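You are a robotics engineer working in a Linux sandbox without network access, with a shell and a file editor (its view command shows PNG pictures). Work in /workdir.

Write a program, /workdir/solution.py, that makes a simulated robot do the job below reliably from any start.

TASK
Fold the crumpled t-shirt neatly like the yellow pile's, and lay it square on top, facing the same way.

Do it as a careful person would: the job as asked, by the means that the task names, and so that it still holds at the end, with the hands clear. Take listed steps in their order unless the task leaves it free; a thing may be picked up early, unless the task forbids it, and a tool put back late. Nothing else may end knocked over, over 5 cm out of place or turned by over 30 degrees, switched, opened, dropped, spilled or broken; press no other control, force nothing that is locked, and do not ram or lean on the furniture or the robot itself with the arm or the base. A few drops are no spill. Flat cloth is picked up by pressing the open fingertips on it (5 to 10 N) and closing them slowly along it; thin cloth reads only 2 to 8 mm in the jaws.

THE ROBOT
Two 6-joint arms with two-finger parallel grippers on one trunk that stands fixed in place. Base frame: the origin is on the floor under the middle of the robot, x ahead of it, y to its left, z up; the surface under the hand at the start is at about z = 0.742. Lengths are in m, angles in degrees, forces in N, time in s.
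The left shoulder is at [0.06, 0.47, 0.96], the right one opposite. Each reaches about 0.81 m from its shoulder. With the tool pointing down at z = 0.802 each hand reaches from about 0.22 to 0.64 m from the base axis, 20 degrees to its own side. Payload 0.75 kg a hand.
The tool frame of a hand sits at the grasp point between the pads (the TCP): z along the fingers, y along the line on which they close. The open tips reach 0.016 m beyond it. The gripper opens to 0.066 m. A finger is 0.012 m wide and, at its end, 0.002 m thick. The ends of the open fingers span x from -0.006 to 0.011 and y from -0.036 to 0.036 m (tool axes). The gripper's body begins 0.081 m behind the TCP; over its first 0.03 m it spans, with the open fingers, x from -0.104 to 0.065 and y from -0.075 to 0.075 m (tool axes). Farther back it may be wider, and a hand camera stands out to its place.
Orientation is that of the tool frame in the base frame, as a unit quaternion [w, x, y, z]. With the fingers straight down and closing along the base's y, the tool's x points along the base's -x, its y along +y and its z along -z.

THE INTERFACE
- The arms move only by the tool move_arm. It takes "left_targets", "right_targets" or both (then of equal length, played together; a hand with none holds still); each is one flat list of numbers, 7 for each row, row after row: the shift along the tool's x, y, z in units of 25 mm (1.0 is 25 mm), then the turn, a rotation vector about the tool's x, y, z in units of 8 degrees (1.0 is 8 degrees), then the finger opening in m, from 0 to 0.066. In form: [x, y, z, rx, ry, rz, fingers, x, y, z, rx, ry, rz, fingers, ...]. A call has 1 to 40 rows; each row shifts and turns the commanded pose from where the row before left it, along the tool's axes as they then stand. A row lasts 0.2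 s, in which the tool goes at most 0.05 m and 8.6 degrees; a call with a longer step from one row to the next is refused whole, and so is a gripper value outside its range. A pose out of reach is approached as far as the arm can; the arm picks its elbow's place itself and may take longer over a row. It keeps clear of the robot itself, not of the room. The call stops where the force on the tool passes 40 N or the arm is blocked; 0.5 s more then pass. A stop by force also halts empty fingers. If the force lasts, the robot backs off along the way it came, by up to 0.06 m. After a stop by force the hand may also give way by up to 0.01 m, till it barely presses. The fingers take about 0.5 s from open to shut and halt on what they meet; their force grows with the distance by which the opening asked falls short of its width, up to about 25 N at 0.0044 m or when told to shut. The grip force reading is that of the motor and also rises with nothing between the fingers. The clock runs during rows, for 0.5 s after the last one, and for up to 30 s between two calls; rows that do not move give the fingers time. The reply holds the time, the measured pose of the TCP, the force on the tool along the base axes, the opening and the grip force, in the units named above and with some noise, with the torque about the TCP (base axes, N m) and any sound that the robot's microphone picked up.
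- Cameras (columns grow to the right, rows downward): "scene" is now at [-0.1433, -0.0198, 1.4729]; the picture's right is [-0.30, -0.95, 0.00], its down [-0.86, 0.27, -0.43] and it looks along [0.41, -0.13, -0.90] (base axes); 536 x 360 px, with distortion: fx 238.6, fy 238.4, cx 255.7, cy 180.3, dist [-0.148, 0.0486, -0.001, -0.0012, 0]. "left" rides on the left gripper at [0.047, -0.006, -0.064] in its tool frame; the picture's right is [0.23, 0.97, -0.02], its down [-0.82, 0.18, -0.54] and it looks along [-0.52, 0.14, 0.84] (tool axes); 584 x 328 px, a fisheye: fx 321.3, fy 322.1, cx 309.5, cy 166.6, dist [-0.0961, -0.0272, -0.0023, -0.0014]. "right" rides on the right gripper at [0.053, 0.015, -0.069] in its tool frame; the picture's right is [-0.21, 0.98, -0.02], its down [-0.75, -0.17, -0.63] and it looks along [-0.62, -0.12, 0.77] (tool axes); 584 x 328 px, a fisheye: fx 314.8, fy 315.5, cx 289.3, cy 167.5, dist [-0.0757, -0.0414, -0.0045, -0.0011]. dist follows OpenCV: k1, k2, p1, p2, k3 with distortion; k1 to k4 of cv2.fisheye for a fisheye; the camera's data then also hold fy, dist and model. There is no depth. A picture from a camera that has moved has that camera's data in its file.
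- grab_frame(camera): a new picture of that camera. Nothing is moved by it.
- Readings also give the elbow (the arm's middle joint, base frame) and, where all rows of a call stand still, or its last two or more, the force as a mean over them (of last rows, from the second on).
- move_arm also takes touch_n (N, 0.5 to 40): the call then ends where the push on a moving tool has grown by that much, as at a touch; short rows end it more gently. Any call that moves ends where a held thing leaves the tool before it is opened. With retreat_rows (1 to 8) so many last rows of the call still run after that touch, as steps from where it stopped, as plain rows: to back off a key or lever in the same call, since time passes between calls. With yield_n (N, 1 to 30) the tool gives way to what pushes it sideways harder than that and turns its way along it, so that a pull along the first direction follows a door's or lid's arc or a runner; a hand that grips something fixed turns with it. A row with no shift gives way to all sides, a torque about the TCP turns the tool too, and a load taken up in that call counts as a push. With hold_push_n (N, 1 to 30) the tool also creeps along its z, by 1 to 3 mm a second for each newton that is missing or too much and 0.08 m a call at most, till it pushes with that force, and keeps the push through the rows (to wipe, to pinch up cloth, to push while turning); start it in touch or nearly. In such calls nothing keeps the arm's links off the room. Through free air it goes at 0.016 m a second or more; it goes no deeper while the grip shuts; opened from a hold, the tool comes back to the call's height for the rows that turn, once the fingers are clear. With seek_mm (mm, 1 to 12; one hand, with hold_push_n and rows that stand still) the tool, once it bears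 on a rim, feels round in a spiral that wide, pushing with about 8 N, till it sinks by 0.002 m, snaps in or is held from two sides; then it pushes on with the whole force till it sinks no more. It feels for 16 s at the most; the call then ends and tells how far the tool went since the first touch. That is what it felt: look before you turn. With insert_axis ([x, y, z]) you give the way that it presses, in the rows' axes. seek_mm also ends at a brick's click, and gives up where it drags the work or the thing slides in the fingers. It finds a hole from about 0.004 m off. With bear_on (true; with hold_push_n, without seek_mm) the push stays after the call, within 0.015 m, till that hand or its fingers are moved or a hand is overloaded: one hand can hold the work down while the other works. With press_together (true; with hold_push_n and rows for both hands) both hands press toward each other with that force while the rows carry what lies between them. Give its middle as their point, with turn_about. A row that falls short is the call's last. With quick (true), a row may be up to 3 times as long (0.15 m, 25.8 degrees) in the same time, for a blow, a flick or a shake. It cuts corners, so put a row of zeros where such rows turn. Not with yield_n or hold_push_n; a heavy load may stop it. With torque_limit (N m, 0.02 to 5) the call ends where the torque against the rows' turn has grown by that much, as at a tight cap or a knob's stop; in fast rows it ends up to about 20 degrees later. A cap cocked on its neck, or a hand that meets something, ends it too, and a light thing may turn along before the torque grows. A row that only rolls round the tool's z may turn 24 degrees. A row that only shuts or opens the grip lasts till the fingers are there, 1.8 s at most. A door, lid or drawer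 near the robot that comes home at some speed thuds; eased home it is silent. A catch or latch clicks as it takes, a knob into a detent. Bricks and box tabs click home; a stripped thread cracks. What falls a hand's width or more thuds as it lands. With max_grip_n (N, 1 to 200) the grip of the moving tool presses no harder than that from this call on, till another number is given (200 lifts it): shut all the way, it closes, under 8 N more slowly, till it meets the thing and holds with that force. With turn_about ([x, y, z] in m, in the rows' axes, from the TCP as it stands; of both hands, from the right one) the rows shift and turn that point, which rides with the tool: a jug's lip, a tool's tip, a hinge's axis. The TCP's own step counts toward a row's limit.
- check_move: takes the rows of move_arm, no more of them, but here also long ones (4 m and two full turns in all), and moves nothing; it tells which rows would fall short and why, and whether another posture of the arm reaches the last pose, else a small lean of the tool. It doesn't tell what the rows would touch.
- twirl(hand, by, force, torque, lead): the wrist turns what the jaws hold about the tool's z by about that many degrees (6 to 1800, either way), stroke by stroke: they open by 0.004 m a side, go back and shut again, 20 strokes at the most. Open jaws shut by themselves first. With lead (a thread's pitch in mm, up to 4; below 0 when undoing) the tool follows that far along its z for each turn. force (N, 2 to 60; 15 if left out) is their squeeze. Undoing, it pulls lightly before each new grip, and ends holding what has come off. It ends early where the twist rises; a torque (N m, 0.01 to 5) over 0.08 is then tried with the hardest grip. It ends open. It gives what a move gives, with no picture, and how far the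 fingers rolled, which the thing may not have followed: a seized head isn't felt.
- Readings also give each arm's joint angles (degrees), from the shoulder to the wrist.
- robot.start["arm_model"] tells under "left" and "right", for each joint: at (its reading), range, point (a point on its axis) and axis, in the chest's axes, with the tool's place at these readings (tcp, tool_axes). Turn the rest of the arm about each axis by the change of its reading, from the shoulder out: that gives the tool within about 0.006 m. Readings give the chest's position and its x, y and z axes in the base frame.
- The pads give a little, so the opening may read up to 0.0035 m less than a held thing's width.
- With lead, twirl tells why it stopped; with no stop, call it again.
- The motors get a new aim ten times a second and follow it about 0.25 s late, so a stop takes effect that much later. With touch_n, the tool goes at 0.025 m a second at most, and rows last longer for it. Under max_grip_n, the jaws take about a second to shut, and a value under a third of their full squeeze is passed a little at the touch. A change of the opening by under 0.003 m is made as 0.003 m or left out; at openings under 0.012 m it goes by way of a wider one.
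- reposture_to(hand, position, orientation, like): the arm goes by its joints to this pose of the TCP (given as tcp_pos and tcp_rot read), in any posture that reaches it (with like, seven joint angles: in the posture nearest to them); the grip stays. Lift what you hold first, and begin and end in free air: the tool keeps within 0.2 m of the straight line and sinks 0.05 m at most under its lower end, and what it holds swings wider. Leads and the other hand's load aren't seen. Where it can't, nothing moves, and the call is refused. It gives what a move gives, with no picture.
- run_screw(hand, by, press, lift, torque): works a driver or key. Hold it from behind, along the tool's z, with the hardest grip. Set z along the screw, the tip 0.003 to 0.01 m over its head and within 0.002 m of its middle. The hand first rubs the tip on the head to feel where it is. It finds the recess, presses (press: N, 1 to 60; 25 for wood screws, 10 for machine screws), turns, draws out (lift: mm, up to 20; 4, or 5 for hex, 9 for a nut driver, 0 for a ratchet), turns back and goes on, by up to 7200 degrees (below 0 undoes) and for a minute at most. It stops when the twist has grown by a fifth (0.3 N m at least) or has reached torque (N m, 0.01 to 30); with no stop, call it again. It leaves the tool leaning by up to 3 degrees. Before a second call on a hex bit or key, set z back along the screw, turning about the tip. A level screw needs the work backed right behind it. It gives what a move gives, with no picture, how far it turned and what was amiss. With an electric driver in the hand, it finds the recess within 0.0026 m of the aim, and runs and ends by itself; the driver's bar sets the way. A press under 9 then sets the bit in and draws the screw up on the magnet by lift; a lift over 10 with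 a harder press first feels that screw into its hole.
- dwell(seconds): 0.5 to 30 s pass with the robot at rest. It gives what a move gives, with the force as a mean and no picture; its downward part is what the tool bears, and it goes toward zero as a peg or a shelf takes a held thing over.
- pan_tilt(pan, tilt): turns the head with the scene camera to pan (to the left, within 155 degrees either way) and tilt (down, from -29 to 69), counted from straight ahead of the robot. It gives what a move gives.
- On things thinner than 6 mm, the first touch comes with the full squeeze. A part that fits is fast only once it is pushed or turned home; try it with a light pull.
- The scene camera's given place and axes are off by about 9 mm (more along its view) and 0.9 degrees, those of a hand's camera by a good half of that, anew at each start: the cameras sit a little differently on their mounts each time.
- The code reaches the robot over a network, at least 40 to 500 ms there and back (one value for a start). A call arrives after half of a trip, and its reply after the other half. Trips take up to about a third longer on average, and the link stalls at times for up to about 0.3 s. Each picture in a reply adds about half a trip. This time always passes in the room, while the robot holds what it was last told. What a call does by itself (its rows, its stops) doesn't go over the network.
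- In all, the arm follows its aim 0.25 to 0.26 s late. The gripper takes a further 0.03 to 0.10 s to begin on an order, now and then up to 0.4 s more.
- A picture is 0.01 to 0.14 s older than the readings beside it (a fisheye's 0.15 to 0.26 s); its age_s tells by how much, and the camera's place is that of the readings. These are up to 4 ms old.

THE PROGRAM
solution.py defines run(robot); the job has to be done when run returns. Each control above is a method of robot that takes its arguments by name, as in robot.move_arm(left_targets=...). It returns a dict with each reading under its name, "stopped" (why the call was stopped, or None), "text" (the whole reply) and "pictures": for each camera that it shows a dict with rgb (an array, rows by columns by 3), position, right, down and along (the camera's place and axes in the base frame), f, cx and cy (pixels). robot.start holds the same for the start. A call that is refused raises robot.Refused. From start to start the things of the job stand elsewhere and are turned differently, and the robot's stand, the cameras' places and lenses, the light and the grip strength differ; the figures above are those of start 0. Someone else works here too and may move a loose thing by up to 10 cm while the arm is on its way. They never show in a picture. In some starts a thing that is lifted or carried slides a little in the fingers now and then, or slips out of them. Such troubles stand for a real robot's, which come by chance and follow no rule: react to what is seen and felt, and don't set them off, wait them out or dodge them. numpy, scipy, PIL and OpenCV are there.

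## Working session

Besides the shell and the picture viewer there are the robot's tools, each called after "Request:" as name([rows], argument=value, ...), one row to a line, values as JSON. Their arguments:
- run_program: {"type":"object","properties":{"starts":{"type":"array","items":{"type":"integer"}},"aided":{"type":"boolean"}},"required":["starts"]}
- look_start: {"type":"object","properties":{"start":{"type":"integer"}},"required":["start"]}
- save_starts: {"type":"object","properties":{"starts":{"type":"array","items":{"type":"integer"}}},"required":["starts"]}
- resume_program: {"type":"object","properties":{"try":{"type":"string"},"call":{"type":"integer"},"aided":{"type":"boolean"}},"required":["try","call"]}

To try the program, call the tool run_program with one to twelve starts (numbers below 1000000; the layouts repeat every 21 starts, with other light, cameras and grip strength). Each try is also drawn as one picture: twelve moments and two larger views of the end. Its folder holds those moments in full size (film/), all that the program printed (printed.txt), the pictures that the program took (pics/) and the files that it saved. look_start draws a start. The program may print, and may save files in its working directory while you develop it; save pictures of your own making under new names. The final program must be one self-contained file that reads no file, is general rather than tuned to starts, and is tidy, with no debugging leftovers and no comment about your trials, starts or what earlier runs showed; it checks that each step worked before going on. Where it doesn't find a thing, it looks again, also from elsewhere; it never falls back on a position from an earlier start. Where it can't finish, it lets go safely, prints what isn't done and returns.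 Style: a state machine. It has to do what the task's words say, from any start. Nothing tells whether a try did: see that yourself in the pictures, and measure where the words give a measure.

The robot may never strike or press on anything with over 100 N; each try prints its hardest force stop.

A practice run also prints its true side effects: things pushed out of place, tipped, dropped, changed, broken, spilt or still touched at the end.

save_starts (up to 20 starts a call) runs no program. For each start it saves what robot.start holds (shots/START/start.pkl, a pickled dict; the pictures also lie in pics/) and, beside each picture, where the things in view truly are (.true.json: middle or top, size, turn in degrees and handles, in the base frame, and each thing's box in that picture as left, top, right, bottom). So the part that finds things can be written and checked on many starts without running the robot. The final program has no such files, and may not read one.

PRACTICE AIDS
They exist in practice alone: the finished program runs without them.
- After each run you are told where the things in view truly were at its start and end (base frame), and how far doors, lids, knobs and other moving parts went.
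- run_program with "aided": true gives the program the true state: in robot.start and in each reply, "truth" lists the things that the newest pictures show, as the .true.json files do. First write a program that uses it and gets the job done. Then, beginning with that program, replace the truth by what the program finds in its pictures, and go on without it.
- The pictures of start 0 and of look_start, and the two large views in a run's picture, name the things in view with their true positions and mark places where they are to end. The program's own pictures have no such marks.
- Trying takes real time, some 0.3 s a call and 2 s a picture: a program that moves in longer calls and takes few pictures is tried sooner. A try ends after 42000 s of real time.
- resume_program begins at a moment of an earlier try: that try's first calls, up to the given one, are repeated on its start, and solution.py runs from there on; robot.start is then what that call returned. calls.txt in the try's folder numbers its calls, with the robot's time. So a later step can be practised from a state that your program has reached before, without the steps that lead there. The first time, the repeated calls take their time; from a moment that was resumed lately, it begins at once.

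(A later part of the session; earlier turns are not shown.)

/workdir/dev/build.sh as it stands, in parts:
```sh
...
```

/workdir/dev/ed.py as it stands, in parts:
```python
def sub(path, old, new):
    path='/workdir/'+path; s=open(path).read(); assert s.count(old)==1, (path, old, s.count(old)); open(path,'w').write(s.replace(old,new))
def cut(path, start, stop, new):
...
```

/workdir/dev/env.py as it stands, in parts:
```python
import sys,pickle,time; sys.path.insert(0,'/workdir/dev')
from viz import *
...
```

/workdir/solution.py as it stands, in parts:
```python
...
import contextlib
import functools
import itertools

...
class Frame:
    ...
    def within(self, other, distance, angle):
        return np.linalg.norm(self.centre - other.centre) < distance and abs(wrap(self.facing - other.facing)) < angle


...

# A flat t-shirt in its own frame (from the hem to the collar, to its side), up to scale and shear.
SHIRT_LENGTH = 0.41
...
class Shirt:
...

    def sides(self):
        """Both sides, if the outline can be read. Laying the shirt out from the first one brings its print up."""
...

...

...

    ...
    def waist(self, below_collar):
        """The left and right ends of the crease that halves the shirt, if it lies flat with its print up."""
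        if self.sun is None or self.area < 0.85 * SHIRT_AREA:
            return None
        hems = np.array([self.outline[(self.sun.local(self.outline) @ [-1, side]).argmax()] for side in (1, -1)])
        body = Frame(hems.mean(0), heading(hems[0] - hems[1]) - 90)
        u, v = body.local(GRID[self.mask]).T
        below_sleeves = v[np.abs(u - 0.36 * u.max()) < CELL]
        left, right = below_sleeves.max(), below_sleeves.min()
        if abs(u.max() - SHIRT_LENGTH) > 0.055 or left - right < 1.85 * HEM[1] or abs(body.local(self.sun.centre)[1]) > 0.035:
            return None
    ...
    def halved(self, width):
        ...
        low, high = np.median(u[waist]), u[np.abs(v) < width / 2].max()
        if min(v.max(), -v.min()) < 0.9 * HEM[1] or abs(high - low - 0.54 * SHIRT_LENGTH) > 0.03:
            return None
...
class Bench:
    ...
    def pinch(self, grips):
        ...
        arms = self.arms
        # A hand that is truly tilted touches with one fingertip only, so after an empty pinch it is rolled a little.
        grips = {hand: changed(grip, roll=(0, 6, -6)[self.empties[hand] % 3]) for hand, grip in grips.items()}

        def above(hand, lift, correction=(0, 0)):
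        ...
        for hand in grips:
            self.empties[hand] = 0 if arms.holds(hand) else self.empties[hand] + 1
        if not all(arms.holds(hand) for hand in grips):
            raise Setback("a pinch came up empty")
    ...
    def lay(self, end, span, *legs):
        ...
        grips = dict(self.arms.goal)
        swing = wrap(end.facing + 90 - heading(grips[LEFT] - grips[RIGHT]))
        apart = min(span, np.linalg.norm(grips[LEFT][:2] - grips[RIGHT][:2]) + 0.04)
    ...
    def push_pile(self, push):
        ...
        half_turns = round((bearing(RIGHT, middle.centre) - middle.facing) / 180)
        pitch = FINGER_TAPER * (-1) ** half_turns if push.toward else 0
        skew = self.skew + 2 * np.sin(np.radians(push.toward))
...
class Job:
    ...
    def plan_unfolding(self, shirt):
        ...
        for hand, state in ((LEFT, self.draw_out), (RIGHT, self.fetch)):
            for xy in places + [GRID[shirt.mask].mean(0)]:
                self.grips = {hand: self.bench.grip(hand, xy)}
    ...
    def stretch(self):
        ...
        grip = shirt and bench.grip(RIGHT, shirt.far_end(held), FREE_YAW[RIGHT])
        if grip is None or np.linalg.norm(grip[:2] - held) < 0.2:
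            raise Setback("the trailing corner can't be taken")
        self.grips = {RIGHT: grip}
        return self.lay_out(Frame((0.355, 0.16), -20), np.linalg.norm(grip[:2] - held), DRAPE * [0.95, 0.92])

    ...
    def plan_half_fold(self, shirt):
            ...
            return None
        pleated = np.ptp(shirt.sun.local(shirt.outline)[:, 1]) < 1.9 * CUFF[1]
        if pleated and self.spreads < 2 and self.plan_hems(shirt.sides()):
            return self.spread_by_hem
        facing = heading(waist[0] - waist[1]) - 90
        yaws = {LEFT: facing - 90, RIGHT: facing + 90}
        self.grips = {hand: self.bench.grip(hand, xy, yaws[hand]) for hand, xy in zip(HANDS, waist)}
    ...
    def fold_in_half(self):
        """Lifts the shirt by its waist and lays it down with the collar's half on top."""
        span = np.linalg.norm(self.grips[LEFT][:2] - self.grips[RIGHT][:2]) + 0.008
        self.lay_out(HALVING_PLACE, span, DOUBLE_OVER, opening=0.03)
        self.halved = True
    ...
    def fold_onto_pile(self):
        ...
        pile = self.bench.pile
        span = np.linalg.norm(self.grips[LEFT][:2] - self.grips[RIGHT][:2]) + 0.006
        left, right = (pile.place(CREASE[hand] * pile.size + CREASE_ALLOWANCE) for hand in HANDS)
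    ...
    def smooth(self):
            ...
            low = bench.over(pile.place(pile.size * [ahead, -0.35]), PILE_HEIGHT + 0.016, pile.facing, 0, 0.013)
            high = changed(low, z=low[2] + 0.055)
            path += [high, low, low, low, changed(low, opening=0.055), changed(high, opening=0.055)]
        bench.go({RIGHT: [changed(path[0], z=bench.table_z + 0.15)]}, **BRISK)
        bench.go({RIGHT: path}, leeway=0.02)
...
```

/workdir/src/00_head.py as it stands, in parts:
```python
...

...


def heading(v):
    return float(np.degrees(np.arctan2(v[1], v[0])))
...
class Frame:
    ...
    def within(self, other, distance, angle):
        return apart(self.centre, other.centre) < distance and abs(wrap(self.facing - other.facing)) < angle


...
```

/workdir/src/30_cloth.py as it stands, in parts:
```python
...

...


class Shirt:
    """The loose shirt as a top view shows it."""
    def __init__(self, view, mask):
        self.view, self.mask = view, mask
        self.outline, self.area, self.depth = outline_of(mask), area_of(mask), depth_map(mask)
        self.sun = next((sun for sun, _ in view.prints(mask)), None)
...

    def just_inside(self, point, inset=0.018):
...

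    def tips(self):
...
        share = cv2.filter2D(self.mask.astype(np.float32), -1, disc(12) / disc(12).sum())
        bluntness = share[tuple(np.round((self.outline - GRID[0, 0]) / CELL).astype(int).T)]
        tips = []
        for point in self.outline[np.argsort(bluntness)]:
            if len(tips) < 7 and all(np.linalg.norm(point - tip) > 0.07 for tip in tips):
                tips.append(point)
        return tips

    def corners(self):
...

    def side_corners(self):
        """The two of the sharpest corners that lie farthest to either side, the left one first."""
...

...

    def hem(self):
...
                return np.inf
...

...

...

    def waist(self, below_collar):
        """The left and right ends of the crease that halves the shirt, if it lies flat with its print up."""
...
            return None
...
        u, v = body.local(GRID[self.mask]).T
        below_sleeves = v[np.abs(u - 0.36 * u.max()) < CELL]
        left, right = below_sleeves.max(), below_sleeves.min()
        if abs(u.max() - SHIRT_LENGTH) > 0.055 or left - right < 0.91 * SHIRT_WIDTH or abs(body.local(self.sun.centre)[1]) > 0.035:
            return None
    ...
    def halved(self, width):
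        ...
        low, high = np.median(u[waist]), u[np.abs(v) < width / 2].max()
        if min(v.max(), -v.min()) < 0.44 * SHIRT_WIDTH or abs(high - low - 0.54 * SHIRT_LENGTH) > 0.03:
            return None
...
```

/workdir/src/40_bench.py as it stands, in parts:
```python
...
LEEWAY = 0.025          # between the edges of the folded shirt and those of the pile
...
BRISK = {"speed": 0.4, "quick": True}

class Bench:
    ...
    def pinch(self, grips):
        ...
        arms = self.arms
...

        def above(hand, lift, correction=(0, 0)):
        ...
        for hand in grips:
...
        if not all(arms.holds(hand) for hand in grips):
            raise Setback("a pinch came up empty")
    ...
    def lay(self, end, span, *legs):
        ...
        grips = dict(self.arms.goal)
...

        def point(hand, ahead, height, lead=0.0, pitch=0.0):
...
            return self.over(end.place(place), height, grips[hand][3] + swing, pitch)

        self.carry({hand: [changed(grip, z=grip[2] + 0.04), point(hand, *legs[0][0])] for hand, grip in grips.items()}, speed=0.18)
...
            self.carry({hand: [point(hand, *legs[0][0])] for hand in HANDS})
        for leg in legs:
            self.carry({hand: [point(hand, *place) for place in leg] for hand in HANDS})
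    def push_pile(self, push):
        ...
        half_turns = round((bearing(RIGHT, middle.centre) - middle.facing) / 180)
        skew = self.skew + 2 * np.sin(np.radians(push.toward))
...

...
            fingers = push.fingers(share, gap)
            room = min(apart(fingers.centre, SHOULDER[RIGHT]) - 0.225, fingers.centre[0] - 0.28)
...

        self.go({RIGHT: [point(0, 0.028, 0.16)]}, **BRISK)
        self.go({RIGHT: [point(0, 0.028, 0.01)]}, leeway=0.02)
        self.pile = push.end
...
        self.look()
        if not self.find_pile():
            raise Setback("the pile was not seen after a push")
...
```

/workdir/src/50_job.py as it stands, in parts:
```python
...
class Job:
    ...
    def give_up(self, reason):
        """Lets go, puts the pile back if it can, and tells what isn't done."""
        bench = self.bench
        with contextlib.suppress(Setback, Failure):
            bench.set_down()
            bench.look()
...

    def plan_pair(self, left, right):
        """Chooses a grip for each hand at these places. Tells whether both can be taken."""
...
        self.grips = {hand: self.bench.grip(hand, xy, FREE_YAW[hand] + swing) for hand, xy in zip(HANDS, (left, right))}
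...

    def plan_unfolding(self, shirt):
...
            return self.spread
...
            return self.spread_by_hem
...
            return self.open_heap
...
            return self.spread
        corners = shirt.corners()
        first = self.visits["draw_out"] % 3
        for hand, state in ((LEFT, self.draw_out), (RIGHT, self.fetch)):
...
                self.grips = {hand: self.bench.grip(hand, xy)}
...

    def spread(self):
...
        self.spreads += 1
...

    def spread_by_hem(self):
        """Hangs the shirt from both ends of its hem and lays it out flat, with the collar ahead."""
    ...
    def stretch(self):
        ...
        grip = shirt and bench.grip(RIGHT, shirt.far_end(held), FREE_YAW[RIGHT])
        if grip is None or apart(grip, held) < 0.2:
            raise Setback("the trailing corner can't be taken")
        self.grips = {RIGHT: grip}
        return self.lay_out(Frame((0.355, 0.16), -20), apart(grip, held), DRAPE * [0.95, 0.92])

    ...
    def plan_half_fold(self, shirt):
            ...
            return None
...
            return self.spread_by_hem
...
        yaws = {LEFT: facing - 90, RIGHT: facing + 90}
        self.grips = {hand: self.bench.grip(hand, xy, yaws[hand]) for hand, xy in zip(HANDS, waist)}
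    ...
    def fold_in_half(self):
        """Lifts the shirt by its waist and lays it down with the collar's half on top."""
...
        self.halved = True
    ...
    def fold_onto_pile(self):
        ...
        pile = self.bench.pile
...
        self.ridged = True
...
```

```bash
cd /workdir && cat > /tmp/e1.py <<'EOF'
import sys; sys.path.insert(0,'/workdir/dev')
from ed import *
# 1 smoothing
sub(J, '''            high = changed(low, z=low[2] + 0.055)
            path += [high, low, low, low, changed(low, opening=0.055), changed(high, opening=0.055)]
''','''            opened = changed(low, xy=low[:2] + 0.006 * direction(pile.facing - 90), opening=0.035)
            path += [changed(low, z=low[2] + 0.055), low, low, low, opened, opened, changed(opened, z=low[2] + 0.055)]
''')
# 2 forward pushes
cut(B, '        pitch = FINGER_TAPER * (-1) ** half_turns', '        self.look()\n        if not self.find_pile():', '''        skew = self.skew + 2 * np.sin(np.radians(push.toward))
        # An arm that pushes away from its shoulder sags as it goes, and has little room to lean.
        heights, speed = (np.full(9, 0.014), 0.12) if push.toward else (np.linspace(0.009, 0.02, 9), 0.08)

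        def point(share, gap, height):
            fingers = push.fingers(share, gap)
            room = min(np.linalg.norm(fingers.centre - SHOULDER[RIGHT][:2]) - 0.225, fingers.centre[0] - 0.28)
            lean = FINGER_TAPER if push.toward else np.clip(np.degrees(room / (WRIST_TO_TCP + TIP)), 0, FINGER_TAPER)
            return self.over(fingers.centre, height, fingers.facing - skew + 180 * half_turns, lean * (-1) ** half_turns, WIDE)

        self.go({RIGHT: [point(0, 0.028, 0.16)]}, **BRISK)
        self.go({RIGHT: [point(0, 0.028, 0.01)]}, leeway=0.02)
        self.pile = push.end
        self.go({RIGHT: [point(i / 8, 0, height) for i, height in enumerate(heights)]}, leeway=0.05, speed=speed, smooth=True)
        self.go({RIGHT: [point(1, 0.02, heights[-1]), point(1, 0.025, 0.15)]}, leeway=0.02)
''')
# 3 rolls
sub(B, '''        # A hand that is truly tilted touches with one fingertip only, so after an empty pinch it is rolled a little.
        grips = {hand: changed(grip, roll=(0, 6, -6)[self.empties[hand] % 3]) for hand, grip in grips.items()}
''','''        grips = {hand: changed(grip, roll=PINCH_ROLLS[self.empties[hand] % len(PINCH_ROLLS)]) for hand, grip in grips.items()}
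''')
sub(B, '''            self.empties[hand] = 0 if arms.holds(hand) else self.empties[hand] + 1
''','''            self.empties[hand] += not arms.holds(hand)
''')
sub(B, '''BRISK = {''','''PINCH_ROLLS = (0, -5, 5, 0, -9, 9)      # a tilted hand touches with one fingertip only: each empty pinch tries the next
BRISK = {''')
# 4 hem
cut(C, '# A flat t-shirt in its own frame', 'class Shirt:', '''# A flat t-shirt, to within some percent.
SHIRT_LENGTH, SHIRT_WIDTH, SLEEVE_SPAN, SHIRT_AREA = 0.41, 0.295, 0.45, 0.128


''')
cut(C, '    def corners(self):', '    def side_corners', '''    def tips(self):
        """The outline's corners, the sharpest first."""
        share = cv2.filter2D(self.mask.astype(np.float32), -1, disc(12) / disc(12).sum())
        bluntness = share[tuple(np.round((self.outline - GRID[0, 0]) / CELL).astype(int).T)]
        tips = []
        for point in self.outline[np.argsort(bluntness)]:
            if len(tips) < 7 and all(np.linalg.norm(point - tip) > 0.07 for tip in tips):
                tips.append(point)
        return tips

    def corners(self):
        return [self.just_inside(tip) for tip in self.tips()[:5]]

''')
cut(C, '    def sides(self):', '    def waist(', '''    def edges(self):
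        """Pairs of corners that lie about as far apart as the ends of the hem, or those of a side."""
        return [pair for pair in itertools.permutations(self.corners(), 2) if 0.7 < apart(*pair) / SHIRT_WIDTH < 1.15]

    def hem(self):
        """Places just inside the hem's ends, the left one first as seen toward the collar; None if it doesn't show."""
        def misfit(ends):
            body = across(*ends)
            if self.depth(body.place([0.06, 0]))[0] < 0.03 or body.local(self.outline)[:, 0].max() < 0.66 * SHIRT_LENGTH:
                return np.inf
            sides = np.linspace(ends, ends + 0.1 * direction(body.facing), 8).reshape(-1, 2)
            return 2 * np.abs(self.depth(np.vstack([np.linspace(*ends, 16), sides]))).mean() + 0.2 * abs(apart(*ends) - SHIRT_WIDTH)

        ends = min(itertools.permutations(self.tips(), 2), key=misfit, default=None)
        return [self.just_inside(end, 0.027) for end in ends] if ends and misfit(ends) < 0.025 else None

    def flank(self, hem):
        """Places to pinch on the right side: below the sleeve and at the hem."""
        armpit = hem[1] + 0.42 * SHIRT_LENGTH * direction(across(*hem).facing)
        return self.just_inside(self.outline[np.linalg.norm(self.outline - armpit, axis=1).argmin()]), hem[1]

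''')
sub(C, '''        self.sun = next((sun for sun, _ in view.prints(mask)), None)
''','''        self.sun = next((sun for sun, _ in view.prints(mask)), None)
        self.heaped, self.flat = self.area < 0.45 * SHIRT_AREA, self.area > 0.85 * SHIRT_AREA
''')
sub(C, "if self.sun is None or self.area < 0.85 * SHIRT_AREA:", "if self.sun is None or not self.flat:")
sub(C, '''        hems = np.array([self.outline[(self.sun.local(self.outline) @ [-1, side]).argmax()] for side in (1, -1)])
        body = Frame(hems.mean(0), heading(hems[0] - hems[1]) - 90)
''','''        body = across(*(self.outline[(self.sun.local(self.outline) @ [-1, side]).argmax()] for side in (1, -1)))
''')
sub(C, "left - right < 1.85 * HEM[1]", "left - right < 0.91 * SHIRT_WIDTH")
sub(C, "< 0.9 * HEM[1]", "< 0.44 * SHIRT_WIDTH")
sub(H, "import functools\n", "")
sub(H, '''def heading(v):''', '''def apart(a, b):
    """The distance of two places as seen from above."""
    return float(np.linalg.norm(np.subtract(a[:2], b[:2])))


def heading(v):''')
open('/workdir/'+H,'a').write('''def across(left, right):
    """The frame between two places that has the first one to its left."""
    return Frame((left[:2] + right[:2]) / 2, wrap(heading(left - right) - 90))


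''')
sub(H, "np.linalg.norm(self.centre - other.centre) < distance", "apart(self.centre, other.centre) < distance")
sub(B, "room = min(np.linalg.norm(fingers.centre - SHOULDER[RIGHT][:2]) - 0.225", "room = min(apart(fingers.centre, SHOULDER[RIGHT]) - 0.225")
cut(B, "        swing = wrap(end.facing + 90", "        for leg in legs:", '''        swing = wrap(end.facing - across(grips[LEFT], grips[RIGHT]).facing)
        width = min(span, apart(*grips.values()) + 0.04)

        def point(hand, ahead, height, lead=0.0, pitch=0.0):
            place, pitch = ([ahead + lead, width / 2], pitch) if hand == LEFT else ([ahead, -width / 2], 0.0)
            return self.over(end.place(place), height, grips[hand][3] + swing, pitch)

        self.carry({hand: [changed(grip, z=grip[2] + 0.04), point(hand, *legs[0][0])] for hand, grip in grips.items()}, speed=0.18)
        while width < span and self.pull() < 7:
            width = min(span, width + 0.04)
            self.carry({hand: [point(hand, *legs[0][0])] for hand in HANDS})
''')
cut(J, "    def plan_pair(", "        for hand, state in ((LEFT, self.draw_out)", '''    def plan_pair(self, left, right):
        """Chooses a grip for each hand at these places. Tells whether both can be taken."""
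        swing = across(left, right).facing
        self.grips = {hand: self.bench.grip(hand, xy, FREE_YAW[hand] + swing) for hand, xy in zip(HANDS, (left, right))}
        return abs(swing) < 125 and apart(left, right) > 0.15 and all(grip is not None for grip in self.grips.values())

    def plan_unfolding(self, shirt):
        hem = None if shirt.heaped or self.spreads > 5 else shirt.hem()
        if hem and shirt.flat and not shirt.sun and self.plan_pair(*shirt.flank(hem)):
            return self.spread
        if hem and (self.plan_pair(*hem) or self.plan_pair(*hem[::-1])):
            return self.spread_by_hem
        if self.openings < (3 if shirt.heaped else 1) and self.plan_pair(*shirt.side_corners()):
            return self.open_heap
        if self.spreads < 2 and any(self.plan_pair(*ends) for ends in shirt.edges()):
            return self.spread
        corners = shirt.corners()
        first = self.visits["draw_out"] % 3
''')
sub(J, "for xy in places + [GRID[shirt.mask].mean(0)]:", "for xy in corners[first:] + corners[:first] + [GRID[shirt.mask].mean(0)]:")
cut(J, "    def spread(self):", "    def spread_by_hem", '''    def spread(self):
        """Hangs the shirt from two places of one side and lays it down crosswise, where both hands can take its hem."""
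        self.spreads += 1
        return self.lay_out(Frame((0.30, 0.04), 0), min(apart(*self.grips.values()), 0.28), DRAPE)

''')
sub(J, '''        bench = self.bench
        self.openings = self.spreads = 0
        bench.pinch(self.grips)''','''        bench = self.bench
        self.openings, self.spreads = 3, 0
        bench.pinch(self.grips)''')
sub(J, "np.linalg.norm(grip[:2] - held) < 0.2", "apart(grip, held) < 0.2")
sub(J, "np.linalg.norm(grip[:2] - held), DRAPE", "apart(grip, held), DRAPE")
sub(J, '''        pleated = np.ptp(shirt.sun.local(shirt.outline)[:, 1]) < 1.9 * CUFF[1]
        if pleated and self.spreads < 2 and self.plan_hems(shirt.sides()):
            return self.spread_by_hem
        facing = heading(waist[0] - waist[1]) - 90
''','''        pleated, hem = np.ptp(shirt.sun.local(shirt.outline)[:, 1]) < 0.95 * SLEEVE_SPAN, shirt.hem()
        if pleated and self.spreads < 2 and hem and self.plan_pair(*hem):
            return self.spread_by_hem
        facing = across(*waist).facing
''')
sub(J, '''        span = np.linalg.norm(self.grips[LEFT][:2] - self.grips[RIGHT][:2]) + 0.008
        self.lay_out(HALVING_PLACE, span, DOUBLE_OVER, opening=0.03)''','''        self.lay_out(HALVING_PLACE, apart(*self.grips.values()) + 0.008, DOUBLE_OVER, opening=0.03)''')
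cut(J, "        span = np.linalg.norm(self.grips[LEFT][:2] - self.grips[RIGHT][:2]) + 0.006", "        self.folds += 1", '''        end = across(*(pile.place(CREASE[hand] * pile.size + CREASE_ALLOWANCE) for hand in HANDS))
        self.ridged = True
        self.lay_out(end, apart(*self.grips.values()) + 0.006, *ZIGZAG, opening=0.03)
''')
EOF
python3 /tmp/e1.py && cat dev/env.py && cat > dev/t21.py <<'EOF'
import sys; sys.path.insert(0,'/workdir/dev')
from env import *
for c in pickle.load(open('/tmp/loose.pkl','rb')):
    sh=Shirt.__new__(Shirt); sh.mask=np.unpackbits(c['mask'])[:GRID.shape[0]*GRID.shape[1]].reshape(GRID.shape[:2])>0; sh.outline=outline_of(sh.mask); sh.depth=depth_map(sh.mask)
    a=area_of(sh.mask)/SHIRT_AREA
    if int(c['name'].split('_')[0])<32: continue
    h=sh.hem(); T=np.array(c['t']['own_corners'])[:2,:2]
    if h is None: print(c['name'],round(a,2),'none'); continue
    h=np.array(h); err=min(np.linalg.norm(T-h,axis=1).max(),np.linalg.norm(T[::-1]-h,axis=1).max())
    g=c['grips']; d=None
    if g and len(g)==2:
        G=np.array([g['left'][0],g['right'][0]]); d=min(np.linalg.norm(G-h,axis=1).max(),np.linalg.norm(G[::-1]-h,axis=1).max())
    if a>0.9 and err<0.04: continue
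    print(c['name'],round(a,2),'err',round(err,3),'vs old',d and round(d,3),'facing',round(across(*h).facing),'len',round(across(*h).local(sh.outline)[:,0].max()+0.02,2))
EOF
ls /tmp/loose.pkl && python3 dev/t21.py
```

```text
import sys,pickle,time; sys.path.insert(0,'/workdir/dev')
from viz import *
for _f in sorted(glob.glob('/workdir/src/*.py')): exec(compile(open(_f).read(),_f,'exec'))
np.set_printoptions(precision=3,suppress=True,linewidth=200)
class Canvas:
    def __init__(s,cam,z,x=(0.17,0.77),y=(-0.3,0.45),res=0.0025): s.x,s.y,s.res=x,y,res; s.im=top(cam,z,x,y,res)
    def px(s,p): p=np.atleast_2d(p); return np.round(np.stack([(s.y[1]-p[:,1])/s.res,(s.x[1]-p[:,0])/s.res],1)).astype(np.int32)
    def line(s,p,c,closed=True): cv2.polylines(s.im,[s.px(p)],closed,c,1,cv2.LINE_AA)
    def dot(s,p,c,r=3):
        for q in s.px(p): cv2.circle(s.im,tuple(int(v) for v in q),r,c,-1)
    def truth(s,t):
        s.dot(np.array(t['own_corners'][:2]),(255,0,0)); s.dot(np.array(t['own_corners'][2:]),(0,255,0)); s.dot(np.array(t['neck']),(255,0,255))
/tmp/loose.pkl
32_0:3 0.75 err 0.031 vs old 0.007 facing 164 len 0.3
32_0:7 0.61 none
32_1:3 0.74 err 0.032 vs old 0.008 facing 161 len 0.28
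32_1:5 0.74 err 0.034 vs old 0.007 facing 160 len 0.28
32_1:11 0.62 none
32_11:3 0.75 err 0.03 vs old 0.007 facing 163 len 0.3
32_11:7 0.6 none
32_12:3 0.71 err 0.29 vs old 0.268 facing -124 len 0.43
32_12:7 0.57 none
32_13:3 0.71 err 0.278 vs old 0.263 facing -124 len 0.43
32_13:7 0.61 none
32_19:3 0.75 err 0.033 vs old 0.007 facing 164 len 0.3
32_19:5 0.88 err 0.014 vs old 0.155 facing -1 len 0.36
32_19:7 0.54 none
32_2:3 0.71 err 0.032 vs old 0.007 facing 163 len 0.29
32_2:5 0.7 err 0.038 vs old 0.007 facing 163 len 0.28
32_3:3 0.73 err 0.03 vs old 0.007 facing 156 len 0.29
32_3:7 0.56 none
32_4:3 0.69 none
32_4:7 0.59 none
32_5:3 0.72 err 0.034 vs old 0.007 facing 159 len 0.28
32_5:7 0.58 none
32_7:3 0.72 err 0.028 vs old 0.007 facing 159 len 0.27
32_8:3 0.75 err 0.029 vs old 0.007 facing 164 len 0.29
32_8:9 0.45 none
36_0:3 0.75 err 0.029 vs old 0.0 facing 165 len 0.3
36_1:3 0.74 err 0.032 vs old 0.002 facing 162 len 0.29
36_11:3 0.72 err 0.03 vs old 0.0 facing 157 len 0.27
36_13:3 0.73 err 0.028 vs old 0.0 facing 159 len 0.28
36_15:3 0.73 err 0.035 vs old 0.003 facing 162 len 0.29
36_19:3 0.7 none
36_2:3 0.72 err 0.037 vs old 0.0 facing 164 len 0.29
36_2:5 0.72 err 0.038 vs old 0.003 facing 162 len 0.28
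36_2:7 0.72 err 0.042 vs old 0.003 facing 162 len 0.28
36_2:9 0.72 err 0.041 vs old None facing 162 len 0.28
36_3:3 0.72 err 0.029 vs old 0.0 facing 155 len 0.28
36_4:3 0.71 err 0.028 vs old 0.002 facing 159 len 0.27
36_5:3 0.73 err 0.035 vs old 0.0 facing 159 len 0.28
36_7:3 0.72 err 0.029 vs old 0.0 facing 159 len 0.28
36_8:3 0.74 err 0.028 vs old 0.002 facing 163 len 0.29
37_0:3 0.74 err 0.03 vs old 0.0 facing 164 len 0.3
37_1:3 0.74 err 0.03 vs old 0.003 facing 162 len 0.29
37_11:3 0.72 err 0.028 vs old 0.003 facing 158 len 0.28
37_12:3 0.74 err 0.032 vs old 0.0 facing 163 len 0.29
37_13:3 0.72 err 0.023 vs old 0.0 facing 158 len 0.28
37_15:3 0.73 err 0.029 vs old 0.0 facing 160 len 0.29
37_15:5 0.89 err 0.018 vs old 0.145 facing -14 len 0.38
37_2:3 0.72 err 0.032 vs old 0.002 facing 164 len 0.29
37_3:3 0.74 err 0.03 vs old 0.003 facing 156 len 0.29
37_4:3 0.69 none
37_5:3 0.7 err 0.034 vs old 0.0 facing 158 len 0.27
37_7:3 0.72 err 0.028 vs old 0.0 facing 160 len 0.28
37_8:3 0.74 err 0.027 vs old 0.0 facing 163 len 0.29
39_2:3 0.72 err 0.032 vs old 0.0 facing 164 len 0.29
39_21:3 0.75 err 0.032 vs old 0.0 facing 166 len 0.31
39_22:3 0.7 err 0.035 vs old 0.0 facing 159 len 0.28
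39_22:5 0.81 err 0.021 vs old 0.0 facing -17 len 0.38
39_22:9 0.89 err 0.01 vs old 0.149 facing -17 len 0.37
39_22:25 0.64 err 0.028 vs old None facing -179 len 0.34
39_22:29 0.69 none
39_22:31 0.76 none
39_22:33 0.9 err 0.032 vs old 0.324 facing 100 len 0.41
39_22:35 0.78 none
39_22:37 0.76 err 0.067 vs old 0.336 facing 103 len 0.4
39_22:39 0.71 err 0.08 vs old None facing 96 len 0.4
39_22:43 0.54 none
39_22:45 0.64 err 0.083 vs old None facing -17 len 0.36
39_24:3 0.75 err 0.027 vs old 0.0 facing 162 len 0.29
39_24:21 0.88 err 0.02 vs old 0.0 facing 163 len 0.33
39_25:3 0.73 err 0.031 vs old 0.0 facing 158 len 0.28
39_25:20 0.88 err 0.028 vs old 0.006 facing 157 len 0.33
39_32:3 0.74 err 0.029 vs old 0.0 facing 158 len 0.28
39_32:5 0.73 err 0.029 vs old 0.003 facing 159 len 0.27
39_32:7 0.74 err 0.031 vs old 0.0 facing 158 len 0.28
39_33:3 0.73 err 0.029 vs old 0.0 facing 160 len 0.27
39_36:3 0.76 err 0.03 vs old 0.0 facing 164 len 0.29
39_42:3 0.72 err 0.029 vs old 0.0 facing 163 len 0.29
39_53:3 0.69 none
39_54:3 0.73 none
39_57:3 0.73 err 0.031 vs old 0.0 facing 163 len 0.29
```

```bash
cd /workdir && cat > /tmp/e2.py <<'EOF'
import sys; sys.path.insert(0,'/workdir/dev')
from ed import *
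sub(C,"0.66 * SHIRT_LENGTH","0.58 * SHIRT_LENGTH")
cut(J, "        hem = None if shirt.heaped", "        corners = shirt.corners()", '''        """Takes the first way to go on that both hands can reach, else one hand draws the shirt out."""
        options, hem = [], None if shirt.heaped or self.spreads > 5 else shirt.hem()
        if hem:
            same_face = [(hem, self.spread_by_hem)]
            other_face = [(hem[::-1], self.spread_by_hem), (shirt.flank(hem), self.spread)]
            options += other_face + same_face if shirt.flat and not shirt.sun else same_face + other_face
        if self.openings < (3 if shirt.heaped else 1):
            options.append((shirt.side_corners(), self.open_heap))
        if self.spreads < 2:
            options += [(ends, self.spread) for ends in shirt.edges()]
        for places, state in options:
            if self.plan_pair(*places):
                return state
''')
EOF
python3 /tmp/e2.py && sed -i 's/    if h is None: print/    if h is None: print/' dev/t21.py && python3 dev/t21.py | awk '$3=="none" || $4>0.045 || $2<0.71'; cat dev/mock.py
```

```text
32_0:7 0.61 none
32_1:11 0.62 none
32_11:7 0.6 none
32_12:7 0.57 none
32_13:7 0.61 none
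32_19:7 0.54 none
32_2:5 0.7 err 0.038 vs old 0.007 facing 163 len 0.28
32_3:7 0.56 none
32_4:3 0.69 err 0.03 vs old 0.007 facing 157 len 0.26
32_4:7 0.59 none
32_5:7 0.58 none
32_8:9 0.45 none
36_19:3 0.7 err 0.034 vs old 0.003 facing 156 len 0.27
37_4:3 0.69 err 0.027 vs old 0.0 facing 159 len 0.26
37_5:3 0.7 err 0.034 vs old 0.0 facing 158 len 0.27
39_22:3 0.7 err 0.035 vs old 0.0 facing 159 len 0.28
39_22:25 0.64 err 0.028 vs old None facing -179 len 0.34
39_22:29 0.69 none
39_22:31 0.76 none
39_22:35 0.78 none
39_22:37 0.76 err 0.067 vs old 0.336 facing 103 len 0.4
39_22:39 0.71 err 0.08 vs old None facing 96 len 0.4
39_22:43 0.54 none
39_22:45 0.64 err 0.083 vs old None facing -17 len 0.36
39_53:3 0.69 err 0.033 vs old 0.0 facing 157 len 0.27
# mock.py RUN:ev ... : runs solution.py's Job on a kinematic stand-in that shows these pictures in turn
import sys,pickle,os,numpy as np
from scipy.spatial.transform import Rotation
os.makedirs('/tmp/mock',exist_ok=True)
pics=[pickle.load(open(f'/workdir/runs/{a.split(":")[0].replace("_","_start")}/ev.pkl','rb'))[int(a.split(':')[1])] for a in sys.argv[1:]]
G={}; exec(compile(open('/workdir/solution.py').read(),'/workdir/solution.py','exec'),G); os.chdir('/tmp/mock')
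if os.path.exists('log.txt'): os.remove('log.txt')
class R:
    class Refused(Exception): pass
    start=pickle.load(open('/workdir/shots/0/start.pkl','rb'))
    def __init__(s): s.r={k:v for k,v in s.start.items() if k!='pictures'}; s.r.update(stopped=None,text=''); s.i=0
    def move_arm(s,**k):
        for h in ('left','right'):
            if h+'_targets' not in k: continue
            w,x,y,z=s.r[h+'_tcp_rot']; rot=Rotation.from_quat([x,y,z,w]); p=np.array(s.r[h+'_tcp_pos']); rows=np.reshape(k[h+'_targets'],(-1,7))
            for row in rows:
                q=3 if k.get('quick') else 1
                assert np.linalg.norm(row[:3])*0.025<=0.05*q and np.linalg.norm(row[3:6])*8<=8.6*q and 0<=row[6]<=0.066
                p=p+rot.apply(row[:3]*0.025); rot=rot*Rotation.from_rotvec(row[3:6]*8,degrees=True)
            x,y,z,w=rot.as_quat(); s.r.update({h+'_tcp_pos':p,h+'_tcp_rot':[w,x,y,z],h+'_gripper_width':max(row[6],0.004)})
        s.r['t']=round(s.r['t']+0.2*len(rows)+0.6,1); return dict(s.r)
    def grab_frame(s,camera):
        s.i+=1; return dict(s.r,pictures={'scene':pics[s.i-1]['cam']})
    def pan_tilt(s,**k): return dict(s.r)
e=pics[0]
def survey(self):
    b=self.bench; b.cam,b.table_z,b.pile_height=e['cam'],e['zt'],e['ph']; b.look(); b.find_pile(); self.home=b.pile; return self.assess
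G['Job'].survey=survey
G['run'](R()); print(open('log.txt').read())
```

```bash
cd /workdir && cat > dev/t22.py <<'EOF'
import sys; sys.path.insert(0,'/workdir/dev')
from env import *
def mis(self,ends):
    ends=np.array(ends); body=across(*ends)
    if self.depth(body.place([0.06, 0]))[0] < 0.03 or body.local(self.outline)[:, 0].max() < 0.58 * SHIRT_LENGTH: return np.inf,np.inf
    sides = np.linspace(ends, ends + 0.1 * direction(body.facing), 8).reshape(-1, 2)
    a=2 * np.abs(self.depth(np.vstack([np.linspace(*ends, 16), sides]))).mean() + 0.2 * abs(apart(*ends) - SHIRT_WIDTH)
    off=abs(body.local(GRID[self.mask].mean(0))[1])
    return a,off
rows=[]
for c in pickle.load(open('/tmp/loose.pkl','rb')):
    sh=Shirt.__new__(Shirt); sh.mask=np.unpackbits(c['mask'])[:GRID.shape[0]*GRID.shape[1]].reshape(GRID.shape[:2])>0; sh.outline=outline_of(sh.mask); sh.depth=depth_map(sh.mask)
    if int(c['name'].split('_')[0])<30 or not c['name'].endswith(':3'): continue
    T=np.array(c['t']['own_corners'])[:2,:2]; good=[];bad=[(9,9)]
    for h in itertools.permutations(sh.tips(),2):
        h=np.array(h); err=min(np.linalg.norm(T-h,axis=1).max(),np.linalg.norm(T[::-1]-h,axis=1).max())
        (good if err<0.05 else bad).append(mis(sh,h))
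    rows.append((min(bad)[0]-min(good)[0],c['name'],np.round(np.r_[min(good),min(bad)]*1e3)))
for r in sorted(rows)[:14]: print(r[1:])
print(len(rows),max(r[2][0] for r in rows))
EOF
python3 dev/t22.py
```

```text
('32_8:3', array([13.,  4., 18., 16.]))
('37_8:3', array([13.,  6., 19., 18.]))
('36_8:3', array([13.,  2., 19., 16.]))
('32_11:3', array([15.,  3., 21., 19.]))
('30_0:3', array([15.,  3., 21., 16.]))
('30_8:3', array([11.,  5., 18., 16.]))
('32_0:3', array([13.,  0., 20., 14.]))
('30_12:3', array([12.,  3., 20., 18.]))
('32_5:3', array([13.,  0., 21., 22.]))
('30_11:3', array([16.,  5., 24., 22.]))
('37_0:3', array([15.,  2., 24., 21.]))
('36_0:3', array([13.,  4., 22., 18.]))
('32_12:3', array([13.,  2., 22., 20.]))
('37_5:3', array([13.,  3., 22., 28.]))
60 16.0
```

```bash
cd /workdir && cat > /tmp/e3.py <<'EOF'
import sys; sys.path.insert(0,'/workdir/dev')
from ed import *
sub(C,'''            return 2 * np.abs(self.depth(np.vstack([np.linspace(*ends, 16), sides]))).mean() + 0.2 * abs(apart(*ends) - SHIRT_WIDTH)
''','''            ragged = np.abs(self.depth(np.vstack([np.linspace(*ends, 16), sides]))).mean()
            return 2 * ragged + 0.2 * abs(apart(*ends) - SHIRT_WIDTH) + 0.3 * abs(body.local(self.centre)[1])
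''')
sub(C,"misfit(ends) < 0.025","misfit(ends) < 0.028")
sub(C,'''        self.outline, self.area, self.depth = outline_of(mask), area_of(mask), depth_map(mask)
''','''        self.outline, self.area, self.depth, self.centre = outline_of(mask), area_of(mask), depth_map(mask), GRID[mask].mean(0)
''')
sub(J,"[GRID[shirt.mask].mean(0)]","[shirt.centre]")
EOF
python3 /tmp/e3.py && python3 dev/t21.py | awk '$3=="none" || $4>0.045' | grep 39_; dev/build.sh; r=036_1; python3 dev/mock.py $r:0 $r:1 $r:3 $r:5 $r:7 $r:8 $r:9 $r:10 $r:12 $r:12 $r:13 $r:14 $r:14 | grep -vE '^  ' | cut -c1-150
```

```text
STATE assess call 2 wall 0
STATE open_heap call 3 wall 0
STATE assess call 15 wall 0
STATE spread_by_hem call 17 wall 1
STATE assess call 24 wall 1
STATE fold_in_half call 26 wall 1
STATE assess call 33 wall 1
HALVED 0.59 (array([0.42 , 0.176]), -58.2, array([0.213, 0.185]), array([-0.01,  0.  ]))
STATE bring_pile call 35 wall 1
PUSH 180 0.33 len 0.11 aim [ 0.387 -0.298] 13 miss [-0.01  -0.004] 4.0 skew 2.8 []
STATE bring_pile call 41 wall 1
PUSH 90 0.6 len 0.18 aim [ 0.378 -0.127] -11 miss [-0.004 -0.002] -1.8 skew 1.5 []
STATE assess call 47 wall 1
HALVED 0.59 (array([0.42 , 0.177]), -58.0, array([0.213, 0.186]), array([-0.01,  0.  ]))
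STATE fold_onto_pile call 48 wall 2
STATE inspect call 57 wall 2
DISORDER 0.38 (array([-0.009,  0.002]), 0) []
STATE smooth call 59 wall 2
STATE inspect call 61 wall 2
DISORDER 0.38 (array([-0.009,  0.002]), 0) []
STATE return_pile call 63 wall 2
PUSH -90 0.99 len 0.2 aim [ 0.419 -0.319] 19 miss [-0.011  0.008] 0.3 skew 1.8 []
STATE return_pile call 69 wall 2
PUSH 0 0.5 len 0.1 aim [ 0.5   -0.291] -2 miss [ 0.004 -0.005] -0.5 skew 1.4 []
STATE return_pile call 75 wall 2
STATE inspect call 75 wall 2
DISORDER 0.38 (array([-0.009,  0.002]), 0) []
The shirt lies folded on the pile.
Traceback (most recent call last):
  File "/workdir/dev/t21.py", line 7, in <module>
    h=sh.hem(); T=np.array(c['t']['own_corners'])[:2,:2]
  File "/workdir/src/30_cloth.py", line 212, in hem
    ends = min(itertools.permutations(self.tips(), 2), key=misfit, default=None)
  File "/workdir/src/30_cloth.py", line 210, in misfit
    return 2 * ragged + 0.2 * abs(apart(*ends) - SHIRT_WIDTH) + 0.3 * abs(body.local(self.centre)[1])
                                                                                     ^^^^^^^^^^^
AttributeError: 'Shirt' object has no attribute 'centre'
```

```bash
cd /workdir && sed -i 's/sh.depth=depth_map(sh.mask)/sh.depth=depth_map(sh.mask); sh.centre=GRID[sh.mask].mean(0)/' dev/t21.py && python3 dev/t21.py | awk '$3=="none" || $4>0.045' | grep -v ':7 '
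```

```text
32_1:11 0.62 none
32_8:9 0.45 none
39_22:29 0.69 none
39_22:31 0.76 none
39_22:35 0.78 none
39_22:37 0.76 err 0.067 vs old 0.336 facing 103 len 0.4
39_22:39 0.71 err 0.08 vs old None facing 96 len 0.4
39_22:43 0.54 none
39_22:45 0.64 err 0.083 vs old None facing -17 len 0.36
```

Request:
run_program(starts=[100,101,102,103,104,107,111,112,114,115,118,119])

```text
start 100: the program ran to its end; ended at 198 s after 90 calls; force stops 0; side effects: none; picture: runs/040_start100/film.png
truly, at the start (base frame, m): yellow souvenir t-shirt middle [0.466, -0.033, 0.759], its own corners (two of the hem, then the upper outer ends) [[0.402, -0.019, 0.733], [0.437, -0.104, 0.733], [0.469, -0.129, 0.732], [0.416, 0.046, 0.732]], the middle of its top edge [0.567, -0.046, 0.733], 20% lying open; folded yellow t-shirt middle [0.339, -0.306, 0.762], turned -86.0 degrees; folded yellow t-shirt middle [0.349, -0.302, 0.741], turned -88.0 degrees
truly, at the end (base frame, m): yellow souvenir t-shirt middle [0.326, -0.313, 0.783], its own corners (two of the hem, then the upper outer ends) [[0.403, -0.314, 0.775], [0.395, -0.359, 0.781], [0.334, -0.298, 0.787], [0.376, -0.351, 0.773]], the middle of its top edge [0.441, -0.306, 0.774], 29% lying open; folded yellow t-shirt middle [0.341, -0.308, 0.762], turned -87.0 degrees; folded yellow t-shirt middle [0.348, -0.31, 0.741], turned -87.0 degrees

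start 101: the program ran to its end; ended at 235 s after 114 calls; force stops 0; side effects: none; picture: runs/040_start101/film.png
truly, at the start (base frame, m): yellow souvenir t-shirt middle [0.447, -0.15, 0.766], its own corners (two of the hem, then the upper outer ends) [[0.384, -0.133, 0.739], [0.414, -0.22, 0.739], [0.445, -0.247, 0.739], [0.402, -0.069, 0.739]], the middle of its top edge [0.547, -0.17, 0.739], 21% lying open; folded yellow t-shirt middle [0.463, -0.401, 0.769], turned -97.0 degrees; folded yellow t-shirt middle [0.473, -0.4, 0.748], turned -100.0 degrees
truly, at the end (base frame, m): yellow souvenir t-shirt middle [0.445, -0.401, 0.789], its own corners (two of the hem, then the upper outer ends) [[0.535, -0.397, 0.783], [0.511, -0.454, 0.786], [0.479, -0.368, 0.789], [0.468, -0.436, 0.78]], the middle of its top edge [0.557, -0.423, 0.781], 29% lying open; folded yellow t-shirt middle [0.457, -0.402, 0.769], turned -99.0 degrees; folded yellow t-shirt middle [0.452, -0.404, 0.748], turned -97.0 degrees

start 102: the program ran to its end; ended at 241 s after 114 calls; force stops 0; side effects: none; picture: runs/040_start102/film.png
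truly, at the start (base frame, m): yellow souvenir t-shirt middle [0.464, -0.077, 0.769], its own corners (two of the hem, then the upper outer ends) [[0.399, -0.07, 0.743], [0.442, -0.151, 0.743], [0.476, -0.173, 0.743], [0.408, -0.003, 0.743]], the middle of its top edge [0.566, -0.082, 0.743], 20% lying open; folded yellow t-shirt middle [0.403, -0.37, 0.773], turned -96.0 degrees; folded yellow t-shirt middle [0.413, -0.371, 0.752], turned -99.0 degrees
truly, at the end (base frame, m): yellow souvenir t-shirt middle [0.403, -0.36, 0.795], its own corners (two of the hem, then the upper outer ends) [[0.511, -0.327, 0.785], [0.481, -0.415, 0.789], [0.412, -0.328, 0.792], [0.462, -0.382, 0.784]], the middle of its top edge [0.507, -0.386, 0.787], 29% lying open; folded yellow t-shirt middle [0.402, -0.369, 0.773], turned -97.0 degrees; folded yellow t-shirt middle [0.415, -0.364, 0.752], turned -96.0 degrees

start 103: the program ran to its end; ended at 180 s after 93 calls; force stops 0; side effects: gr tee is still touched; picture: runs/040_start103/film.png
truly, at the start (base frame, m): yellow souvenir t-shirt middle [0.427, -0.122, 0.771], its own corners (two of the hem, then the upper outer ends) [[0.37, -0.088, 0.745], [0.376, -0.18, 0.745], [0.398, -0.214, 0.744], [0.405, -0.031, 0.744]], the middle of its top edge [0.518, -0.167, 0.745], 21% lying open; folded yellow t-shirt middle [0.304, -0.479, 0.774], turned -103.0 degrees; folded yellow t-shirt middle [0.314, -0.483, 0.753], turned -106.0 degrees
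truly, at the end (base frame, m): yellow souvenir t-shirt middle [0.298, -0.479, 0.795], its own corners (two of the hem, then the upper outer ends) [[0.408, -0.465, 0.786], [0.364, -0.543, 0.792], [0.341, -0.456, 0.793], [0.314, -0.514, 0.786]], the middle of its top edge [0.405, -0.51, 0.788], 29% lying open; folded yellow t-shirt middle [0.307, -0.484, 0.774], turned -106.0 degrees; folded yellow t-shirt middle [0.319, -0.491, 0.753], turned -105.0 degrees

start 104: the program ran to its end; ended at 512 s after 238 calls; force stops 0; side effects: none; picture: runs/040_start104/film.png
truly, at the start (base frame, m): yellow souvenir t-shirt middle [0.39, -0.095, 0.766], its own corners (two of the hem, then the upper outer ends) [[0.34, -0.052, 0.74], [0.329, -0.143, 0.74], [0.345, -0.181, 0.739], [0.385, -0.002, 0.739]], the middle of its top edge [0.471, -0.156, 0.74], 20% lying open; folded yellow t-shirt middle [0.42, -0.518, 0.769], turned -60.0 degrees; folded yellow t-shirt middle [0.426, -0.513, 0.748], turned -63.0 degrees
truly, at the end (base frame, m): yellow souvenir t-shirt middle [0.401, -0.521, 0.792], its own corners (two of the hem, then the upper outer ends) [[0.496, -0.44, 0.782], [0.487, -0.516, 0.792], [0.388, -0.476, 0.79], [0.442, -0.544, 0.781]], the middle of its top edge [0.485, -0.47, 0.791], 29% lying open; folded yellow t-shirt middle [0.414, -0.517, 0.769], turned -59.0 degrees; folded yellow t-shirt middle [0.419, -0.517, 0.748], turned -60.0 degrees

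start 107: the program ran to its end; ended at 1074 s after 517 calls; force stops 1, the hardest at 51 N; side effects: none; picture: runs/040_start107/film.png
truly, at the start (base frame, m): yellow souvenir t-shirt middle [0.459, -0.115, 0.768], its own corners (two of the hem, then the upper outer ends) [[0.394, -0.113, 0.741], [0.443, -0.19, 0.741], [0.479, -0.209, 0.741], [0.396, -0.045, 0.741]], the middle of its top edge [0.561, -0.11, 0.741], 20% lying open; folded yellow t-shirt middle [0.445, -0.505, 0.771], turned -88.0 degrees; folded yellow t-shirt middle [0.458, -0.496, 0.75], turned -90.0 degrees
truly, at the end (base frame, m): yellow souvenir t-shirt middle [0.694, 0.234, 0.758], its own corners (two of the hem, then the upper outer ends) [[0.54, 0.272, 0.762], [0.818, 0.248, 0.765], [0.613, 0.241, 0.741], [0.738, 0.344, 0.741]], the middle of its top edge [0.62, 0.128, 0.773], 29% lying open; folded yellow t-shirt middle [0.449, -0.509, 0.771], turned -88.0 degrees; folded yellow t-shirt middle [0.46, -0.503, 0.75], turned -88.0 degrees

start 111: the program ran to its end; ended at 310 s after 149 calls; force stops 0; side effects: none; picture: runs/040_start111/film.png
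truly, at the start (base frame, m): yellow souvenir t-shirt middle [0.434, -0.015, 0.775], its own corners (two of the hem, then the upper outer ends) [[0.369, -0.023, 0.749], [0.429, -0.093, 0.749], [0.468, -0.106, 0.748], [0.362, 0.044, 0.748]], the middle of its top edge [0.534, 0.004, 0.749], 21% lying open; folded yellow t-shirt middle [0.321, -0.427, 0.778], turned -109.0 degrees; folded yellow t-shirt middle [0.33, -0.426, 0.757], turned -111.0 degrees
truly, at the end (base frame, m): yellow souvenir t-shirt middle [0.304, -0.417, 0.8], its own corners (two of the hem, then the upper outer ends) [[0.377, -0.465, 0.791], [0.359, -0.528, 0.792], [0.326, -0.398, 0.801], [0.326, -0.475, 0.791]], the middle of its top edge [0.408, -0.451, 0.79], 27% lying open; folded yellow t-shirt middle [0.315, -0.422, 0.778], turned -106.0 degrees; folded yellow t-shirt middle [0.325, -0.431, 0.757], turned -106.0 degrees

start 112: the program ran to its end; ended at 199 s after 105 calls; force stops 0; side effects: none; picture: runs/040_start112/film.png
truly, at the start (base frame, m): yellow souvenir t-shirt middle [0.469, 0.123, 0.776], its own corners (two of the hem, then the upper outer ends) [[0.408, 0.146, 0.749], [0.429, 0.057, 0.749], [0.457, 0.028, 0.749], [0.432, 0.209, 0.749]], the middle of its top edge [0.567, 0.095, 0.749], 20% lying open; folded yellow t-shirt middle [0.538, -0.312, 0.779], turned -76.0 degrees
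truly, at the end (base frame, m): yellow souvenir t-shirt middle [0.524, -0.301, 0.801], its own corners (two of the hem, then the upper outer ends) [[0.61, -0.268, 0.791], [0.624, -0.319, 0.798], [0.51, -0.278, 0.804], [0.577, -0.311, 0.79]], the middle of its top edge [0.632, -0.281, 0.796], 28% lying open

start 114: the program ran to its end; ended at 159 s after 87 calls; force stops 0; side effects: none; picture: runs/040_start114/film.png
truly, at the start (base frame, m): yellow souvenir t-shirt middle [0.448, -0.033, 0.768], its own corners (two of the hem, then the upper outer ends) [[0.389, -0.004, 0.742], [0.402, -0.095, 0.742], [0.427, -0.127, 0.741], [0.419, 0.056, 0.741]], the middle of its top edge [0.543, -0.071, 0.742], 20% lying open; folded yellow t-shirt middle [0.392, -0.302, 0.771], turned -80.0 degrees; folded yellow t-shirt middle [0.404, -0.293, 0.75], turned -83.0 degrees
truly, at the end (base frame, m): yellow souvenir t-shirt middle [0.378, -0.297, 0.793], its own corners (two of the hem, then the upper outer ends) [[0.463, -0.267, 0.783], [0.468, -0.327, 0.789], [0.387, -0.265, 0.791], [0.42, -0.305, 0.783]], the middle of its top edge [0.492, -0.28, 0.782], 30% lying open; folded yellow t-shirt middle [0.381, -0.299, 0.771], turned -80.0 degrees; folded yellow t-shirt middle [0.39, -0.289, 0.75], turned -79.0 degrees

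start 115: the program ran to its end; ended at 196 s after 108 calls; force stops 0; side effects: none; picture: runs/040_start115/film.png
truly, at the start (base frame, m): yellow souvenir t-shirt middle [0.372, -0.171, 0.768], its own corners (two of the hem, then the upper outer ends) [[0.306, -0.172, 0.742], [0.359, -0.247, 0.742], [0.396, -0.264, 0.741], [0.306, -0.105, 0.741]], the middle of its top edge [0.473, -0.162, 0.742], 20% lying open; folded yellow t-shirt middle [0.323, -0.483, 0.771], turned -114.0 degrees; folded yellow t-shirt middle [0.333, -0.481, 0.75], turned -117.0 degrees
truly, at the end (base frame, m): yellow souvenir t-shirt middle [0.301, -0.467, 0.792], its own corners (two of the hem, then the upper outer ends) [[0.396, -0.485, 0.784], [0.351, -0.534, 0.794], [0.323, -0.459, 0.793], [0.299, -0.504, 0.783]], the middle of its top edge [0.41, -0.496, 0.785], 29% lying open; folded yellow t-shirt middle [0.318, -0.475, 0.771], turned -112.0 degrees; folded yellow t-shirt middle [0.329, -0.482, 0.75], turned -111.0 degrees

start 118: the program ran to its end; ended at 164 s after 93 calls; force stops 0; side effects: none; picture: runs/040_start118/film.png
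truly, at the start (base frame, m): yellow souvenir t-shirt middle [0.305, 0.049, 0.759], its own corners (two of the hem, then the upper outer ends) [[0.244, 0.071, 0.733], [0.266, -0.018, 0.733], [0.295, -0.047, 0.733], [0.267, 0.134, 0.733]], the middle of its top edge [0.404, 0.022, 0.733], 20% lying open; folded yellow t-shirt middle [0.463, -0.258, 0.763], turned -100.0 degrees; folded yellow t-shirt middle [0.473, -0.259, 0.741], turned -102.0 degrees
truly, at the end (base frame, m): yellow souvenir t-shirt middle [0.462, -0.253, 0.785], its own corners (two of the hem, then the upper outer ends) [[0.545, -0.261, 0.776], [0.558, -0.311, 0.774], [0.492, -0.238, 0.789], [0.478, -0.282, 0.774]], the middle of its top edge [0.577, -0.25, 0.777], 30% lying open

start 119: the program ran to its end; ended at 206 s after 108 calls; force stops 0; side effects: none; picture: runs/040_start119/film.png
truly, at the start (base frame, m): yellow souvenir t-shirt middle [0.402, -0.078, 0.777], its own corners (two of the hem, then the upper outer ends) [[0.338, -0.066, 0.751], [0.375, -0.15, 0.751], [0.408, -0.174, 0.75], [0.351, 0.0, 0.75]], the middle of its top edge [0.504, -0.089, 0.751], 20% lying open; folded yellow t-shirt middle [0.465, -0.431, 0.78], turned -105.0 degrees; folded yellow t-shirt middle [0.474, -0.432, 0.759], turned -107.0 degrees
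truly, at the end (base frame, m): yellow souvenir t-shirt middle [0.451, -0.438, 0.801], its own corners (two of the hem, then the upper outer ends) [[0.525, -0.449, 0.792], [0.514, -0.517, 0.792], [0.463, -0.428, 0.806], [0.493, -0.466, 0.792]], the middle of its top edge [0.558, -0.454, 0.793], 30% lying open; folded yellow t-shirt middle [0.452, -0.43, 0.78], turned -101.0 degrees; folded yellow t-shirt middle [0.459, -0.437, 0.759], turned -101.0 degrees
```

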